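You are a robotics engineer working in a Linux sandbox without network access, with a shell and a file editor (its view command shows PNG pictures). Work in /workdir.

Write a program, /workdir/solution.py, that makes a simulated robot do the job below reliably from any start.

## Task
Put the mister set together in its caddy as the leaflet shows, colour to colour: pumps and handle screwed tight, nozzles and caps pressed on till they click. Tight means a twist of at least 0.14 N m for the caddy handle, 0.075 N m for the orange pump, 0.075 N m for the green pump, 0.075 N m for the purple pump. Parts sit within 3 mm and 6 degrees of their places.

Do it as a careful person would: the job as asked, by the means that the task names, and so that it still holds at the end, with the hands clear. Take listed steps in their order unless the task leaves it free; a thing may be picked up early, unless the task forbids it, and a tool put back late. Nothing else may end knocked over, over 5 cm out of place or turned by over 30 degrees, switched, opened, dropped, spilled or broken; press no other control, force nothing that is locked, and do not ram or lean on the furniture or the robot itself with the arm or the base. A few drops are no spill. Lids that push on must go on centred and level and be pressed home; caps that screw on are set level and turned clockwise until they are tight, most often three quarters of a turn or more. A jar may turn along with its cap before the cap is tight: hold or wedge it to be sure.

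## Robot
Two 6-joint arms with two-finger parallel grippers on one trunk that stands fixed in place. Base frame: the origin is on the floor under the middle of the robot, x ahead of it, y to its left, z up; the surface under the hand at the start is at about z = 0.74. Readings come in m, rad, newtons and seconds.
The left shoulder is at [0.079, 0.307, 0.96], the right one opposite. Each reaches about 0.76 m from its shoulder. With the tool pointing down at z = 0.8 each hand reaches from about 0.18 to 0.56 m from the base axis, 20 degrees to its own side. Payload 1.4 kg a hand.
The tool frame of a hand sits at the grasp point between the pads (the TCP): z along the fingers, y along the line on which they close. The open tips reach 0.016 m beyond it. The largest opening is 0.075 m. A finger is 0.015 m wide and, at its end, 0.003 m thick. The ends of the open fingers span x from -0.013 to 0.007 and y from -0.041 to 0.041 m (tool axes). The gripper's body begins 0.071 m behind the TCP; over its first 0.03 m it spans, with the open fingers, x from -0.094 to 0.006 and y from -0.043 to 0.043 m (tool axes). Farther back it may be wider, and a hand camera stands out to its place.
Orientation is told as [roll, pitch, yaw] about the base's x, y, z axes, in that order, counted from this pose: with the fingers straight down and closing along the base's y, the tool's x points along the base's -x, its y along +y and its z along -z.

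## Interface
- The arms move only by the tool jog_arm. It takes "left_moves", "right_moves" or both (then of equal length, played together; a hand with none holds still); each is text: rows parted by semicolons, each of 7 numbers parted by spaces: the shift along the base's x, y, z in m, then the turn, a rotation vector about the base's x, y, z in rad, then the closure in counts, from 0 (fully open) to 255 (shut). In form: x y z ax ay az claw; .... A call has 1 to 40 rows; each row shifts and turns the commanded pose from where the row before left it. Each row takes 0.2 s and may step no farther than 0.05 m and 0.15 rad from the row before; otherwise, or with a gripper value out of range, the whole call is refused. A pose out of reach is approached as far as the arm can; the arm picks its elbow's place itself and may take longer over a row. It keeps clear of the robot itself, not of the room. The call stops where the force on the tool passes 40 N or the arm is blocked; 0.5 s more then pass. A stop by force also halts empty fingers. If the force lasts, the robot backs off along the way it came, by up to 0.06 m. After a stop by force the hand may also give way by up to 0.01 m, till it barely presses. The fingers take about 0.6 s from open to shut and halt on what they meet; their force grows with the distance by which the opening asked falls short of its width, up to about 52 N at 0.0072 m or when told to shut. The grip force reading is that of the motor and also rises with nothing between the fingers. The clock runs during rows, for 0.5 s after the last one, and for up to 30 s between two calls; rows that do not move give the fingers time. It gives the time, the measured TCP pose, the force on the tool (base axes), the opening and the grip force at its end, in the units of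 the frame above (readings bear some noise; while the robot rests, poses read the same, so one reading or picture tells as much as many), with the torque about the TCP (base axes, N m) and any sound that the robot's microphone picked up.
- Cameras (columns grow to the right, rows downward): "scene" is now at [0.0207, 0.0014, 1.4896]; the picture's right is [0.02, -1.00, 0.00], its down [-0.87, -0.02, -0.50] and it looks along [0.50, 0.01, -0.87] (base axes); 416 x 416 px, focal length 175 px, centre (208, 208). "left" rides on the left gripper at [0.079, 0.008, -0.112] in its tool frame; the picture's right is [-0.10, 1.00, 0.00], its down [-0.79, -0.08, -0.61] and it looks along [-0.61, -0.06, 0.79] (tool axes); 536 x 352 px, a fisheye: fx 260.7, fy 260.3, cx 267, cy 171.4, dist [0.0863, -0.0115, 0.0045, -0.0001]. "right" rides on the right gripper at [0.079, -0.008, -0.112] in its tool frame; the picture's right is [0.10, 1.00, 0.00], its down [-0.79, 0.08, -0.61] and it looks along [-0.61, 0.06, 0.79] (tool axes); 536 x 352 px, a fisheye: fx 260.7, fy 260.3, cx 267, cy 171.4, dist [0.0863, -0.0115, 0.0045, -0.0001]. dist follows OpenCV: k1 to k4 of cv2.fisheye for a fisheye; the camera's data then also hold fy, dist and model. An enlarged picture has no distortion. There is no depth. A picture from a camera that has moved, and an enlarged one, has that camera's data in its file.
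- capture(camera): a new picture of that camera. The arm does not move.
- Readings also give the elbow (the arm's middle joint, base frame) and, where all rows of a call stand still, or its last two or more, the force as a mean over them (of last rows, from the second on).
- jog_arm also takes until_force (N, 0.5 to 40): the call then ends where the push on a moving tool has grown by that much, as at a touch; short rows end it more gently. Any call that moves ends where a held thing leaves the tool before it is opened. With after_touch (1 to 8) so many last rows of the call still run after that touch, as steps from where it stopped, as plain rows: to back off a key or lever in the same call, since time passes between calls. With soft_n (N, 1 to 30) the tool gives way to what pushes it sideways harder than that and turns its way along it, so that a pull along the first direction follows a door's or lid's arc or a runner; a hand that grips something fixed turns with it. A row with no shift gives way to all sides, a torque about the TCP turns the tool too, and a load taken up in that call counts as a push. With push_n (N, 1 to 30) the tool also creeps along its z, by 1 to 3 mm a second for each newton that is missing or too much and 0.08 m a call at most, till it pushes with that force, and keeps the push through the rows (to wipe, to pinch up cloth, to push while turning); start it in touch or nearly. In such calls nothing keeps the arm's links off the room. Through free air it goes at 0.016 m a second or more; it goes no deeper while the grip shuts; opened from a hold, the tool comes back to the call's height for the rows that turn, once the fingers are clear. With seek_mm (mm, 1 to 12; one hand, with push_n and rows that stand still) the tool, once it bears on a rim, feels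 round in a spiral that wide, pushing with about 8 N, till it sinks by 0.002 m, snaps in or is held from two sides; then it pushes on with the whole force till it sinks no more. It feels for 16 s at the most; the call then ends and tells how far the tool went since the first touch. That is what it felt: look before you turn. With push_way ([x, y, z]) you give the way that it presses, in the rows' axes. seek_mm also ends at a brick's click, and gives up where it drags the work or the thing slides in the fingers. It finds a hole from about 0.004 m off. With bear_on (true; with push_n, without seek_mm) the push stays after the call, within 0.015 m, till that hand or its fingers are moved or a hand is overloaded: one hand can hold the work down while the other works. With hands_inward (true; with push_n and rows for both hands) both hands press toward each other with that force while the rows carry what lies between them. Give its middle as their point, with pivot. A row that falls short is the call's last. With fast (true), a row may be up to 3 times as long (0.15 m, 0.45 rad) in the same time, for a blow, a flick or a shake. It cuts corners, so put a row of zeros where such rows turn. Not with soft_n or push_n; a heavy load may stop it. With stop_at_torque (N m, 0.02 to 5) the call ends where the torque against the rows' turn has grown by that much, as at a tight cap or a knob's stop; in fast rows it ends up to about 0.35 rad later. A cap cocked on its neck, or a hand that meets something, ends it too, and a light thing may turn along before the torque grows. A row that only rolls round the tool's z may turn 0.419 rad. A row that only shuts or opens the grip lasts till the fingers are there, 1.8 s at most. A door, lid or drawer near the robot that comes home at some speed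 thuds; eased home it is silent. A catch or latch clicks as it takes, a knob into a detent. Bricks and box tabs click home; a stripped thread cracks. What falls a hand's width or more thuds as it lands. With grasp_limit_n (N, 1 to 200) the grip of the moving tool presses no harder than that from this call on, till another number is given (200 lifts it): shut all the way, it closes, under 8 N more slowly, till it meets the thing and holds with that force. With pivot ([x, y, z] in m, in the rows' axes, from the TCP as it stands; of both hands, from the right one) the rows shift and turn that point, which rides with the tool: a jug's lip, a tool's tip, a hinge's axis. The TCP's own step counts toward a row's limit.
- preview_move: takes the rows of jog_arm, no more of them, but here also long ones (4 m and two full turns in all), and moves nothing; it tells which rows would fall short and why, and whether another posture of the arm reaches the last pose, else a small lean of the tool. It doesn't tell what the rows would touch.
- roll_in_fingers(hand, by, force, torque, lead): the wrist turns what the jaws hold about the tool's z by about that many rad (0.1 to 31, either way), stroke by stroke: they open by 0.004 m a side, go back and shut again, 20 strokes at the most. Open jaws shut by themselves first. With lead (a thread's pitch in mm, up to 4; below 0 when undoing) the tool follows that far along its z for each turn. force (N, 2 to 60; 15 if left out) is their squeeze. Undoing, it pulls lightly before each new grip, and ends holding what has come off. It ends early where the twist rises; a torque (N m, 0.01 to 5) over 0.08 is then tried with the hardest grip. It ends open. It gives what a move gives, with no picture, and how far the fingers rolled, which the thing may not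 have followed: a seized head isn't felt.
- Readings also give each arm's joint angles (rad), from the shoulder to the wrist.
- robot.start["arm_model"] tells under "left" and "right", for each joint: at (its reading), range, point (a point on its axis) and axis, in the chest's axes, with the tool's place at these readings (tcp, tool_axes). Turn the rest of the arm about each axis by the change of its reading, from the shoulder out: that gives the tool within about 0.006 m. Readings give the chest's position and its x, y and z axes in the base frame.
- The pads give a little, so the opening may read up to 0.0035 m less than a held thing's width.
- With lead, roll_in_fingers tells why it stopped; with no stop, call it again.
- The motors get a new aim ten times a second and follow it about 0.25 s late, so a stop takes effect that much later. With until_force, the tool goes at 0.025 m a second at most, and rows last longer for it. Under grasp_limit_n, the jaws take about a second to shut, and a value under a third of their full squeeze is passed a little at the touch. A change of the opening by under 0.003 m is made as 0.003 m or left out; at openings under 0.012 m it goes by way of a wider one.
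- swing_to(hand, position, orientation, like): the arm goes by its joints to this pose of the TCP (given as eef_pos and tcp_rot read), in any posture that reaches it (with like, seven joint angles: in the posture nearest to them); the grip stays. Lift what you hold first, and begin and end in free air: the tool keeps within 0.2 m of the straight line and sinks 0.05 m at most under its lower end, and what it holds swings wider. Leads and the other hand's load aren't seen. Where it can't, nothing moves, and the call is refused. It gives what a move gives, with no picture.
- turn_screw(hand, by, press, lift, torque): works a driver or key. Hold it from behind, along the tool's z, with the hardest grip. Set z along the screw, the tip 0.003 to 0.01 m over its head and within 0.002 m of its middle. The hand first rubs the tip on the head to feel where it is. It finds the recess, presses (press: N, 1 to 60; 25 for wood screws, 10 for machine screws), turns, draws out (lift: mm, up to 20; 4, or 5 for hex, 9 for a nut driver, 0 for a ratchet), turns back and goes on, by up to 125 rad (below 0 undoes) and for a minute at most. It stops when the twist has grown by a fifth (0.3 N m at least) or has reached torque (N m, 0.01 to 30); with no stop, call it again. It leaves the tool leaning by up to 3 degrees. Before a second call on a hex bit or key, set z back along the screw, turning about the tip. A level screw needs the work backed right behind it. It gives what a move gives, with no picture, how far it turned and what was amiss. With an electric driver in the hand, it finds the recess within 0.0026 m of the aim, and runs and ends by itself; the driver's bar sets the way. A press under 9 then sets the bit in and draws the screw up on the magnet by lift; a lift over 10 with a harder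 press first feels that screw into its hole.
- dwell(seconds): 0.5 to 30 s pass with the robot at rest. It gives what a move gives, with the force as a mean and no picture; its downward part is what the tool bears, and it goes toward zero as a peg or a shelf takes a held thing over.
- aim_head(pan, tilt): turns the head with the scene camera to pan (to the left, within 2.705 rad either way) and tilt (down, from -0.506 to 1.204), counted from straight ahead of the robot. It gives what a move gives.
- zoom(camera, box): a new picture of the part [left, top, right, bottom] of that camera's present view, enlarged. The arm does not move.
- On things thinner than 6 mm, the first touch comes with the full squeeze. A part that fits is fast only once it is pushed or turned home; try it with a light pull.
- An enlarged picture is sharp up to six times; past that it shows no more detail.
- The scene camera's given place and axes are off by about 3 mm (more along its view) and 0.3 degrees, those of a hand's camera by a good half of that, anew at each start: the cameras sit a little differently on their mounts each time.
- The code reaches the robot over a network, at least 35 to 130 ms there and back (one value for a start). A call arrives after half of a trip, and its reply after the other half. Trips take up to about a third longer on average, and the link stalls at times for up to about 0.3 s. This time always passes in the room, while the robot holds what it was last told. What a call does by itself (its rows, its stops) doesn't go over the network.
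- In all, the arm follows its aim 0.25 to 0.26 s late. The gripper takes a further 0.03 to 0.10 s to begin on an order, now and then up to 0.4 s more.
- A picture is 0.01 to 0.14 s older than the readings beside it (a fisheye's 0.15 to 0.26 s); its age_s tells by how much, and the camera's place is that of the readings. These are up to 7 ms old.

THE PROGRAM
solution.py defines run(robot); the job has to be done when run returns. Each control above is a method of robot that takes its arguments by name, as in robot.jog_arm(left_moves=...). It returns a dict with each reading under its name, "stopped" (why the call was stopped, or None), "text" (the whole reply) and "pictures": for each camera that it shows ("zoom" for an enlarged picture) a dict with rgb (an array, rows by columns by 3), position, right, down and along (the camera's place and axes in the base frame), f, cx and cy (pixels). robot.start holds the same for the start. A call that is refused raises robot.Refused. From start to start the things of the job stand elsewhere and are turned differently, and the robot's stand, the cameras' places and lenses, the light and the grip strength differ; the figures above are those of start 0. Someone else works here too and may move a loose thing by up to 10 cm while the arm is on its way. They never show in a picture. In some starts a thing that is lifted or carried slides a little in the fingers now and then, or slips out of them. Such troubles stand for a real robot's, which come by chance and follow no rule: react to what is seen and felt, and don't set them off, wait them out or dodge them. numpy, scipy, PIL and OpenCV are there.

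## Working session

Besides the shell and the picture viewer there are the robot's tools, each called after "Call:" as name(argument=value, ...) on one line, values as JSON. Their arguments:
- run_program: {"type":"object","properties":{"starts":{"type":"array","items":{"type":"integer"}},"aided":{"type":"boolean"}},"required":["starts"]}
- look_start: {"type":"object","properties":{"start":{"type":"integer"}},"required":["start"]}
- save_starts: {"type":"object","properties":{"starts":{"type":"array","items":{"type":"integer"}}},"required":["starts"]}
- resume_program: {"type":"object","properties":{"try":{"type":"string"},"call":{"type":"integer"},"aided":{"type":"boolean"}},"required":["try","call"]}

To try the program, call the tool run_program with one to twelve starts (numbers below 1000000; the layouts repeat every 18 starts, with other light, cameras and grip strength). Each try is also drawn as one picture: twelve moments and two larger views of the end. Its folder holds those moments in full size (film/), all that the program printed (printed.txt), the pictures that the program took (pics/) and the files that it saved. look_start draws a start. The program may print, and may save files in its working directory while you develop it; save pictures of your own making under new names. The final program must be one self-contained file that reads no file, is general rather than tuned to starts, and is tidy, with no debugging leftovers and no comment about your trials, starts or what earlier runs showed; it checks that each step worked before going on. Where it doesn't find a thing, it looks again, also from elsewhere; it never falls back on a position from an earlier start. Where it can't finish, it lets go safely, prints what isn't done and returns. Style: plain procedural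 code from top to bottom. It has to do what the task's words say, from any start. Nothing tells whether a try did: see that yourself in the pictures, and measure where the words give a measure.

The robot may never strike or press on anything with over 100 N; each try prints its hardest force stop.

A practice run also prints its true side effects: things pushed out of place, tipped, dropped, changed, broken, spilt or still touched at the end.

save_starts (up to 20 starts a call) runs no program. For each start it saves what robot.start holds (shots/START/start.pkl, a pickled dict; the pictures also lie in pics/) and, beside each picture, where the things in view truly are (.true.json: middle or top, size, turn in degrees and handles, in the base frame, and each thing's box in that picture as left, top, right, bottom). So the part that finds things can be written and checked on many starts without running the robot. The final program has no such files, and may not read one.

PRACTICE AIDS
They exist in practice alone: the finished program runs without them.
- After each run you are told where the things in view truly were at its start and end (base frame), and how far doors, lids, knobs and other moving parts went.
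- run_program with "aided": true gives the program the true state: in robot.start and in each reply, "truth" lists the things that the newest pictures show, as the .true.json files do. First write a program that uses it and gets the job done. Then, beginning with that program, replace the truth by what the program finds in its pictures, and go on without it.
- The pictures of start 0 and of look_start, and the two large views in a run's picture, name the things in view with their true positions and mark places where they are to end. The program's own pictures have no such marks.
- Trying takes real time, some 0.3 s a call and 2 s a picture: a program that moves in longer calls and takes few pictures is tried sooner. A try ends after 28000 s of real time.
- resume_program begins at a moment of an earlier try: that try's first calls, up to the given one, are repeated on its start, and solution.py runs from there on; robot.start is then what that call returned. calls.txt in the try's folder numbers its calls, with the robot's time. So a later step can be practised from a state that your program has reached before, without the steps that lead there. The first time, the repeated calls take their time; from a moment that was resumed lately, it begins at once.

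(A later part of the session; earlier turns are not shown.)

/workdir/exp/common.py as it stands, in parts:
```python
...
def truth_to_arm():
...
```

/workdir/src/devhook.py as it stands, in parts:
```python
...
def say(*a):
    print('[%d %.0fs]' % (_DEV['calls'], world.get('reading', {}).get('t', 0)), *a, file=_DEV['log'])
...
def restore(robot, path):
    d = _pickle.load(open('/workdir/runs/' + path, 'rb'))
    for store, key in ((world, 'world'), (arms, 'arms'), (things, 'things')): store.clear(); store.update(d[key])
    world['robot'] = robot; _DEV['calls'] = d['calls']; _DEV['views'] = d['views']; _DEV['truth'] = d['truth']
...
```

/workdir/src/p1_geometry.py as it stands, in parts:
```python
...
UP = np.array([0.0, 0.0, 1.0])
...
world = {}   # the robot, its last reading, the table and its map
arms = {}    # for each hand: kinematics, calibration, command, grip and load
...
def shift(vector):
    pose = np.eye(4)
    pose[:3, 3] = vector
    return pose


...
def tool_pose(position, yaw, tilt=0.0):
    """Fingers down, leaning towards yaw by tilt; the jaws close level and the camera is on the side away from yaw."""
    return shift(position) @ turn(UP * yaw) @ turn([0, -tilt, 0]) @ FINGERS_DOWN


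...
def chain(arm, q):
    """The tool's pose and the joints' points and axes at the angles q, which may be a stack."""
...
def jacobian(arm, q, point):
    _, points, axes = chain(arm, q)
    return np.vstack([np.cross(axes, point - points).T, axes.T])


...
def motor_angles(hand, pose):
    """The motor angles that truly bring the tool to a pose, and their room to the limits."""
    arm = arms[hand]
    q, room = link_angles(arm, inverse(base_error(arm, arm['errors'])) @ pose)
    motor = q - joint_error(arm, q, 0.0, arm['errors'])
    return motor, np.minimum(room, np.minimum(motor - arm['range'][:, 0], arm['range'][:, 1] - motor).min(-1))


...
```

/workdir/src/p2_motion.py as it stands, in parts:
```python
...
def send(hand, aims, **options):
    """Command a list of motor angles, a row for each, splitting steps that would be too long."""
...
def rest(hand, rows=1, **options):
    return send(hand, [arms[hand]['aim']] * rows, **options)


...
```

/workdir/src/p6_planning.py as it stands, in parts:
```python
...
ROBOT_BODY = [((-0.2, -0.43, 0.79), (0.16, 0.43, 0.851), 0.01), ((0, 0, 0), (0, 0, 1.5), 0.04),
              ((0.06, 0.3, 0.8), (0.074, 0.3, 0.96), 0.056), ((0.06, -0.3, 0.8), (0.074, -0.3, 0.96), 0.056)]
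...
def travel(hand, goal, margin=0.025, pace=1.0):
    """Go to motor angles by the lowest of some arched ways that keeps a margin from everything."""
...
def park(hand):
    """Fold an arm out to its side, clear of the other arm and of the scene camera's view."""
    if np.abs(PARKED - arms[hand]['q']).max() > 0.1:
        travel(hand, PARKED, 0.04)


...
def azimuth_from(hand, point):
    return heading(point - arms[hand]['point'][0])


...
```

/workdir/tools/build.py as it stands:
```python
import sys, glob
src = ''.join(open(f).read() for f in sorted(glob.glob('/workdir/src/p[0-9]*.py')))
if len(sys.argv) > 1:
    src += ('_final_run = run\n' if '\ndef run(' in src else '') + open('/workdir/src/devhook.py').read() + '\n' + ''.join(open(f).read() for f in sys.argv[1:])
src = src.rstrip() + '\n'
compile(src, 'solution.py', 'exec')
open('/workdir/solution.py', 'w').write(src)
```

```bash
cd /workdir && r=$(ls -d runs/* | tail -1); echo $r; cut -c1-170 $r/dev.txt | sed 's/np.float64//g; s/ sd \[.*//'
```

```text
runs/014_start0
[54 117s] plan funnel ((0.2446256347619179), 'right', (0.17453292519943295))
[59 128s]   fit v17 right ['funnel'] share 0.92 n 220 d [-1.75  0.05 -0.29] [-0.05  0.03  0.  ]
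[65 137s]   fit v18 right ['funnel'] share 0.65 n 307 d [-1.    0.15  1.16] [-0.19 -4.51  0.07]
[65 137s] picked foot [ -49.07 -321.33   89.62] axis [-4.38  0.06] w 35.0 F [ 0.4 -0.4 -1.5] M [ 0.06 -0.01  0.02] lag [ -0. -17. -14.  11.   1.  -1.]
[69 144s]   fit v19 right ['funnel'] share 0.67 n 131 d [ 0.83  0.06 -0.74] [ 0.1   2.59 -0.02]
[69 144s]   fit v19 right ['caddy'] share 1.00 n 175 d [0.04 0.25 0.22] [ 0.04 -0.02  0.02]
[71 147s]    line_up [-1.36 -0.35  0.96] [-0.08 -3.15  2.88  3.15  2.71  1.2 ]
[73 150s]    line_up [0.55 1.23 0.68] [ -3.08   5.29 -12.73   5.86  -4.79  -3.46]
[75 153s]    line_up [-1.84 -0.23 -2.8 ] [ 0.16 -2.2  15.09 -9.62  0.98 -0.01]
[77 156s]    line_up [-0.48  1.78  3.66] [ 0.84 -4.77 -5.71  5.92  0.05 -0.34]
[79 159s]    line_up [-0.43  0.57  0.14] [-0.03  4.32 -8.45  5.6   2.52  1.87]
[79 159s] over foot [-39.36  39.84  30.38] axis [-0.01  0.2 ] w 34.8 F [-0.8 -0.2 -0.3] M [ 0.    0.03 -0.05] lag [ -3.  10.  11. -12. -10.  -8.]
[80 161s] sunk foot [-40.12  39.38   7.36] axis [0.24 0.16] w 34.5 F [-1.  -0.4  3.2] M [ 0.03 -0.02 -0.02] lag [ -2.  24.  10.  -2. -12.  -6.]
[85 166s]   fit v20 right ['funnel'] share 0.94 n 262 d [ 0.44 -0.24  1.54] [ 0.04 -0.11 -0.  ]
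[85 166s] CHECKPOINT funnel call 85
[85 166s] plan orange bottle ((0.9780065085500274), 'left', (0.3490658503988659))
[90 180s]   fit v21 left ['bottle'] share 0.97 n 181 d [-0.26  2.22 -0.27] [-0.04 -0.08  0.  ]
[96 188s]   fit v22 left ['bottle'] share 0.93 n 173 d [0.1  0.05 0.05] [ 0.17 -0.37 -0.06]
[96 188s] picked foot [ 66.78 139.98  34.54] axis [0.28 0.08] w 35.5 F [ 0.7  0.  -2. ] M [-0.01  0.01  0.  ] lag [  2. -24.  -0.   1.  -1.   0.]
[100 193s]   fit v23 left ['bottle'] share 0.84 n 98 d [ 2.22 -0.13 -1.26] [ 0.35  2.81 -0.13]
[100 193s]   fit v23 left ['caddy'] share 1.00 n 159 d [-0.34  0.09  0.3 ] [-0.04 -0.03  0.08]
[102 196s]    line_up [-1.34 -0.6   0.99] [ 0.86 -1.22 -2.02  5.78  3.22  1.82]
[104 199s]    line_up [-2.1  -0.16 -1.03] [-1.64 -0.7   4.85  0.52 -3.95 -1.21]
[106 201s]    line_up [-0.9  -0.65 -1.43] [-0.44 -0.4   6.95 -6.52 -0.17 -1.34]
[108 203s]    line_up [ 0.86 -1.95  2.32] [ -0.5    1.79 -11.5    6.03  -1.6   -2.88]
[110 205s]    line_up [ 0.46 -3.21  6.28] [  2.31  -2.78 -19.36  16.63   1.62   4.17]
[112 208s]    line_up [-1.77  1.04 -4.64] [-3.76  3.86 10.63 -8.07 -3.91 -1.74]
[112 208s] over foot [36.95 40.32 26.66] axis [ 0.39 -0.07] w 35.5 F [-2.3  2.   0.6] M [0.06 0.04 0.03] lag [ -1.   7.  16. -16.  -2.  -2.]
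[113 210s] sunk foot [37.96 39.39 24.92] axis [-0.2   0.39] w 35.5 F [-1.1  1.5 10.2] M [ 0.05 -0.02 -0.01] lag [ -0.  58.  33. -28.  -4.  -1.]
[118 214s]   fit v24 left ['bottle'] share 0.14 n 197 d [-4.01 -2.54  1.43] [ 0.03 -0.02 -0.  ]
[118 214s] CHECKPOINT orange_bottle call 118
[118 214s] plan green bottle ((2.24346625495225), 'left', (0.5235987755982988))
[122 220s]   fit v25 left ['bottle'] share 0.82 n 188 d [-0.39  0.8  -0.34] [-0.1  -0.01  0.  ]
[128 228s]   fit v26 left ['bottle'] share 0.87 n 179 d [-0.47  0.06  0.73] [ 0.07  0.04 -0.04]
[128 228s] picked foot [-17.85 262.2   39.23] axis [0.25 0.27] w 35.5 F [-0.1 -0.2 -2.3] M [ 0.   -0.05 -0.03] lag [  4. -18.  -2.  -5.   3.   4.]
[132 236s]   fit v27 left ['bottle'] share 0.89 n 93 d [-0.49  0.03  0.48] [ 0.03  0.95 -0.02]
[132 236s]   fit v27 left ['caddy'] share 1.00 n 152 d [-0.11  0.24 -0.07] [-0.03 -0.   -0.06]
[134 238s]    line_up [-0.8  -1.1   1.01] [-0.34  2.56 -9.41  9.05 -0.07  1.51]
[136 240s]    line_up [-1.12 -1.76 -1.83] [  0.03  -1.46  10.98 -12.86  -3.5   -1.76]
[138 243s]    line_up [-0.3  -0.4  -0.46] [-1.5  -0.6   3.43 -3.94 -0.71 -3.12]
[138 243s] over foot [ 38.51 -39.19  30.5 ] axis [-0.08 -0.  ] w 35.5 F [-2.3  1.3  1.1] M [0.01 0.01 0.03] lag [ -2.   9.   8. -11.  -4.  -0.]
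[139 245s] sunk foot [ 40.83 -40.86  23.29] axis [-0.45  0.41] w 35.5 F [-4.6  3.3  8.9] M [ 0.   -0.01  0.03] lag [ -0.  47.  46. -20.  -4.   4.]
[144 250s]   fit v28 left ['bottle'] share 0.44 n 202 d [1.82 0.43 1.63] [ 0.1  -0.02 -0.  ]
[144 250s] CHECKPOINT green_bottle call 144
[144 250s] plan purple bottle ((0.977516322881075), 'left', (0.3490658503988659))
[148 256s]   fit v29 left ['bottle'] share 0.92 n 181 d [-0.11  2.31 -0.64] [-0.03 -0.03  0.  ]
[154 265s]   fit v30 left ['bottle'] share 0.91 n 178 d [-0.16  0.16 -0.03] [-0.06 -0.19  0.03]
[154 265s] picked foot [-20.19 415.34  38.96] axis [0.12 0.05] w 35.5 F [-0.6  0.  -1.6] M [-0.01  0.   -0.01] lag [  2. -21.  -0.  -5.   1.   3.]
[158 273s]   fit v31 left ['bottle'] share 0.92 n 90 d [-0.34 -0.08  0.54] [ 0.02  0.58 -0.01]
[158 273s]   fit v31 left ['caddy'] share 0.98 n 141 d [-0.1   0.23  0.09] [-0.03 -0.05  0.02]
[160 275s]    line_up [-0.61 -0.52  0.04] [-1.49 -3.44  6.13 -5.13 -1.7  -1.36]
[162 278s]    line_up [-2.12  0.16 -3.06] [-0.52  7.74 -3.37  4.44 -0.96  2.06]
[164 281s]    line_up [-0.72 -0.11 -0.72] [-1.81  2.62 -2.03  2.05 -1.54 -1.68]
[166 283s]    line_up [-1.   -1.86  3.61] [ 0.79 -6.19 -2.77  4.83 -1.31  0.2 ]
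[168 285s]    line_up [-0.6  -0.51 -0.6 ] [-0.69  5.91 -8.92  6.74 -0.47 -4.29]
[168 285s] over foot [-39.71 -39.25  30.47] axis [ 0.09 -0.2 ] w 35.5 F [ 0.6 -1.   0.2] M [ 0.    0.01 -0.01] lag [ -1.   2.  26. -24.  -2.   1.]
[169 288s] sunk foot [-40.22 -38.53   8.14] axis [-0.12  0.06] w 35.5 F [ 2.8 -2.2  5. ] M [0.01 0.07 0.02] lag [-1. 33. 13.  5. -4.  2.]
[174 292s]   fit v32 left ['bottle'] share 0.73 n 203 d [ 0.95 -0.39  1.39] [ 0.04 -0.03 -0.  ]
[174 292s] CHECKPOINT purple_bottle call 174
[179 304s]   fit v33 right ['pump'] share 0.87 n 147 d [0.1  0.12 0.46] [-0.   -0.12 -0.01]
[179 304s] plan green pump ((8.117740727062452), 'right', (-0.6981317007977318))
[183 310s]   fit v34 right ['pump'] share 0.81 n 140 d [ 0.25 -0.02  0.72] [-0.    0.25  0.  ]
[183 310s] plan orange pump (inf,)
[187 316s]   fit v35 right ['pump'] share 0.85 n 124 d [-0.9   0.11  1.59] [ 0.    0.76 -0.09]
[187 316s] plan purple pump (inf,)
[187 316s] CHECKPOINT scanned call 187
[188 316s] END cpu 10
[188 316s] CHECKPOINT end call 188
```

```bash
cd /workdir
cat > exp/e6.py <<'E'
def experiment(robot):
    restore(robot, '011_start0/cp_cal.pkl'); truth_to_arm()
    h = 'left'; a = arms[h]; L = {}
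    goal = tool_pose([.5, .05, .93], azimuth_from(h, [.5, .05, 0]), .35); q = motor_angles(h, goal)[0]
    travel(h, q)
    def rec(tag):
        r = world['reading']; J = jacobian(a, a['q'], chain(a, a['q'])[0][:3, 3])
        L.setdefault(tag, []).append(np.r_[a['aim'] - q, a['q'] - q, J.T @ np.r_[r[h + '_ft_force'], r[h + '_moment']]] * 1000)
    for tag, d in (('j3', [0, 0, 3, 0, 0, 0]), ('j4', [0, 0, 0, 3, 0, 0]), ('weak', [0, 1.2, -3, 2, 0, 0]), ('j2', [0, 3, 0, 0, 0, 0])):
        send(h, [q + .06]); send(h, [q - .06]); send(h, [q])
        for k in list(range(1, 17)) + list(range(15, -1, -1)):
            send(h, [q + np.array(d) * k / 1000] * 2); rec(tag)
    up = motor_angles(h, shift(UP * .02) @ goal)[0] - q; say(q, up * 1000)
    away = np.where(up < -0.002, -1, 1) * np.maximum(np.abs(up), 0.03)
    for n in (1, 2, 5):
        for k in range(10):
            send(h, [q + away * (1 + .03 * k)]); send(h, list(np.linspace(q + away, q, n + 1)[1:])); rec('ramp%d' % n)
            rest(h, 3); rec('ramp%d late' % n)
    _pickle.dump(L, open('L.pkl', 'wb'))
    park(h); robot.aim_head(pan=2.6, tilt=-.4)
E
python3 tools/build.py exp/common.py exp/e6.py
```

```text
(no output)
```

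Call:
resume_program(try="011_start0", call=54)

```text
start 0: the program ran to its end; ended at 361 s after 233 calls; force stops 0; side effects: none; picture: runs/015_start0/film.png
truly, at the start (base frame, m): bamboo caddy middle [0.485, -0.008, 0.76], turned -175.0 degrees; orange bottle middle [0.542, 0.135, 0.782], turned 167.0 degrees; green bottle middle [0.446, 0.251, 0.782], turned 158.0 degrees; purple bottle middle [0.431, 0.403, 0.782], turned -9.0 degrees; refill funnel middle [0.461, -0.332, 0.813], turned -158.0 degrees; caddy handle middle [0.313, 0.251, 0.812], turned -164.0 degrees; orange pump middle [0.52, -0.453, 0.753], turned -14.0 degrees; orange nozzle middle [0.391, -0.151, 0.747], turned -151.0 degrees; orange cap middle [0.365, 0.131, 0.754], turned -11.0 degrees; green pump middle [0.373, -0.296, 0.752], turned -130.0 degrees; green nozzle middle [0.346, 0.044, 0.747], turned 33.0 degrees; green cap middle [0.353, 0.189, 0.754], turned -174.0 degrees; purple pump middle [0.563, -0.38, 0.753], turned -179.0 degrees; purple nozzle middle [0.534, -0.159, 0.747], turned 21.0 degrees; purple cap middle [0.288, 0.333, 0.754], turned 92.0 degrees; soap box middle [0.415, 0.485, 0.748], turned -84.0 degrees
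truly, at the end (base frame, m): bamboo caddy middle [0.485, -0.008, 0.76], turned -175.0 degrees; orange bottle middle [0.542, 0.135, 0.782], turned 167.0 degrees; green bottle middle [0.446, 0.251, 0.782], turned 158.0 degrees; refill funnel middle [0.461, -0.332, 0.813], turned -158.0 degrees; orange pump middle [0.52, -0.453, 0.753], turned -14.0 degrees; orange nozzle middle [0.391, -0.151, 0.747], turned -151.0 degrees; orange cap middle [0.365, 0.131, 0.754], turned -11.0 degrees; green pump middle [0.373, -0.296, 0.752], turned -130.0 degrees; green nozzle middle [0.346, 0.044, 0.747], turned 33.0 degrees; green cap middle [0.353, 0.189, 0.754], turned -174.0 degrees; purple pump middle [0.563, -0.38, 0.753], turned -179.0 degrees; purple nozzle middle [0.534, -0.159, 0.747], turned 21.0 degrees
```

```bash
cd /workdir && r=$(ls -d runs/* | tail -1); echo $r; head -3 $r/dev.txt; python3 - <<E
import pickle,numpy as np
np.set_printoptions(linewidth=220,suppress=True,precision=1)
L=pickle.load(open('$r/L.pkl','rb'))
for t in ('j3','j4','weak','j2'):
    A=np.array(L[t]); print(t)
    for j in (1,2,3):
        print('  q%d'%(j+1),' '.join('%d'%round(v) for v in A[:,6+j]))
    j={'j3':2,'j4':3,'weak':2,'j2':1}[t]; print('  aim',' '.join('%d'%round(v) for v in A[:,j])); print('  tau',' '.join('%.1f'%(v/1000) for v in A[:,12+j]))
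for t in L:
    if 'ramp' in t: A=np.array(L[t]); print(t,A[:,6:12].mean(0),A[:,6:12].std(0))
E
```

```text
runs/015_start0
[195 259s] [ 0.53  0.83  0.84  1.13  1.6  -0.03] [  -0.39   27.47 -130.19  102.72   -0.13   -0.37]
[287 359s] END cpu 1
[287 359s] CHECKPOINT end call 287
j3
  q2 -3 -3 -3 -2 -3 -3 -3 -2 -3 -4 -2 -2 -4 -5 -4 -4 -4 -4 -4 -2 -4 -4 -3 -3 -3 -2 -2 -1 0 -2 -1 0
  q3 -4 -3 4 3 4 19 19 18 20 34 29 29 32 48 48 48 48 47 41 39 39 39 34 34 19 18 13 6 4 8 6 -3
  q4 1 2 0 3 3 -2 -2 3 2 -4 7 7 4 -4 -4 -4 -4 0 2 3 1 1 2 2 -2 1 5 8 9 -1 2 5
  aim 3 6 9 12 15 18 21 24 27 30 33 36 39 42 45 48 45 42 39 36 33 30 27 24 21 18 15 12 9 6 3 0
  tau -0.3 -0.6 -0.8 0.8 -0.2 0.4 0.2 0.7 -0.3 -0.7 1.2 0.9 -0.8 -1.0 0.3 0.1 0.1 1.0 -0.5 0.9 0.5 0.5 0.6 0.6 -1.4 1.0 -0.1 -0.3 0.9 -0.2 1.1 0.6
j4
  q2 0 6 3 2 1 3 3 3 2 4 4 4 2 4 4 3 4 4 3 3 4 5 5 4 5 5 3 4 3 4 4 4
  q3 -21 -25 -18 -7 4 1 1 1 1 -3 -3 -3 -1 -13 -13 -11 -12 -13 -14 -13 -14 -21 -20 -17 -18 -18 -10 -10 -8 -9 -10 -8
  q4 6 20 17 14 9 20 20 21 22 33 34 34 33 54 54 53 54 54 45 45 45 48 47 34 35 35 21 22 14 15 15 10
  aim 3 6 9 12 15 18 21 24 27 30 33 36 39 42 45 48 45 42 39 36 33 30 27 24 21 18 15 12 9 6 3 0
  tau 0.0 1.0 -0.3 -0.4 -0.8 0.5 0.2 1.1 -0.0 0.8 0.7 0.6 -0.4 1.0 0.2 -0.7 1.0 0.2 -0.7 -0.5 0.2 1.1 0.3 -0.6 0.3 0.6 -0.8 0.0 -1.2 0.2 0.1 -0.1
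weak
  q2 -19 -19 -14 -14 -8 -8 -8 -8 -8 -5 -5 -5 -5 11 12 12 11 10 10 10 10 10 11 11 11 11 11 11 11 10 10 10
  q3 -3 -3 -2 -2 -5 -5 -5 -5 -5 -11 -11 -11 -12 -43 -48 -48 -48 -46 -46 -45 -45 -45 -45 -45 -45 -45 -43 -36 -36 -27 -25 -24
  q4 -12 -12 -8 -8 0 0 0 0 2 5 5 5 6 26 29 28 29 28 28 28 27 27 28 28 28 28 27 24 24 20 19 19
  aim -3 -6 -9 -12 -15 -18 -21 -24 -27 -30 -33 -36 -39 -42 -45 -48 -45 -42 -39 -36 -33 -30 -27 -24 -21 -18 -15 -12 -9 -6 -3 0
  tau -0.1 -0.3 0.8 0.3 1.3 1.0 1.2 1.3 1.1 1.3 1.4 1.5 1.2 2.3 1.5 1.1 1.2 0.2 0.1 -0.1 -0.0 0.0 -0.1 -0.4 -0.1 -0.3 -0.8 -0.4 -0.4 -0.6 -0.6 -0.8
j2
  q2 -16 -15 2 1 1 2 2 21 21 21 21 21 20 19 38 37 37 37 37 38 36 38 36 36 37 33 33 33 31 28 28 23
  q3 4 11 2 3 5 8 8 -10 -9 -8 1 2 11 13 -5 -3 -4 -2 -4 -15 -12 -14 -12 -12 -14 -3 -4 -5 -6 -5 -7 -12
  q4 -5 -7 5 4 1 -6 -6 13 12 11 0 -1 -7 -9 8 7 7 3 5 12 10 11 7 9 11 -4 -2 0 2 1 7 9
  aim 3 6 9 12 15 18 21 24 27 30 33 36 39 42 45 48 45 42 39 36 33 30 27 24 21 18 15 12 9 6 3 0
  tau -0.3 -0.9 0.5 -0.0 -0.6 0.2 0.5 1.0 0.9 0.4 0.8 -0.6 0.3 -1.1 1.1 -0.1 0.1 -0.5 0.9 0.7 -0.5 0.4 -0.2 0.1 0.2 -0.1 -0.1 -0.4 0.2 -0.0 0.3 -0.3
ramp1 [  6.   17.4 -18.5  11.4   4.2   4.2] [ 1.4  4.  12.8  7.6  1.8  1.9]
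ramp1 late [  4.9  17.5 -16.1  10.6   4.1   4.5] [ 1.9  4.2 11.9  6.9  2.3  1.6]
ramp2 [  4.1  16.1 -12.7  10.1   5.8   4.5] [ 1.1  4.3 10.5  7.3  1.7  1.9]
ramp2 late [  3.7  16.4 -12.6  10.4   5.6   4.6] [ 1.1  4.2 10.6  7.3  1.6  1.9]
ramp5 [  3.5  16.2 -14.   10.5   6.9   5.8] [1.5 2.9 8.  4.9 3.4 2.8]
ramp5 late [  3.3  16.3 -13.   10.    6.3   5.3] [1.5 3.  7.5 4.6 3.3 2.8]
```

```bash
cd /workdir; ls; ls runs | tail -20; wc -l src/*.py exp/*.py tools/*.py
```

```text
exp
pics
runs
shots
solution.py
src
start0
tmp
tools
002_start0
003_start0
004_start0
005_start0
006_start0
007_start10
008_start10
009_start10
010_start0
010_start13
010_start17
011_start0
012_start0
013_start0
014_start0
015_start0
   72 src/dev.py
   58 src/devhook.py
   41 src/kin.py
  217 src/p1_geometry.py
  146 src/p2_motion.py
  101 src/p3_shapes.py
  166 src/p4_vision.py
   94 src/p5_calibration.py
  148 src/p6_planning.py
  125 src/p7_handling.py
   33 src/vis.py
   70 exp/common.py
   13 exp/e1.py
   17 exp/e2.py
   18 exp/e3.py
   22 exp/e4.py
   18 exp/e5.py
   20 exp/e6.py
    7 tools/build.py
   14 tools/lay.py
    8 tools/lib.py
   15 tools/mont.py
 1423 total
```

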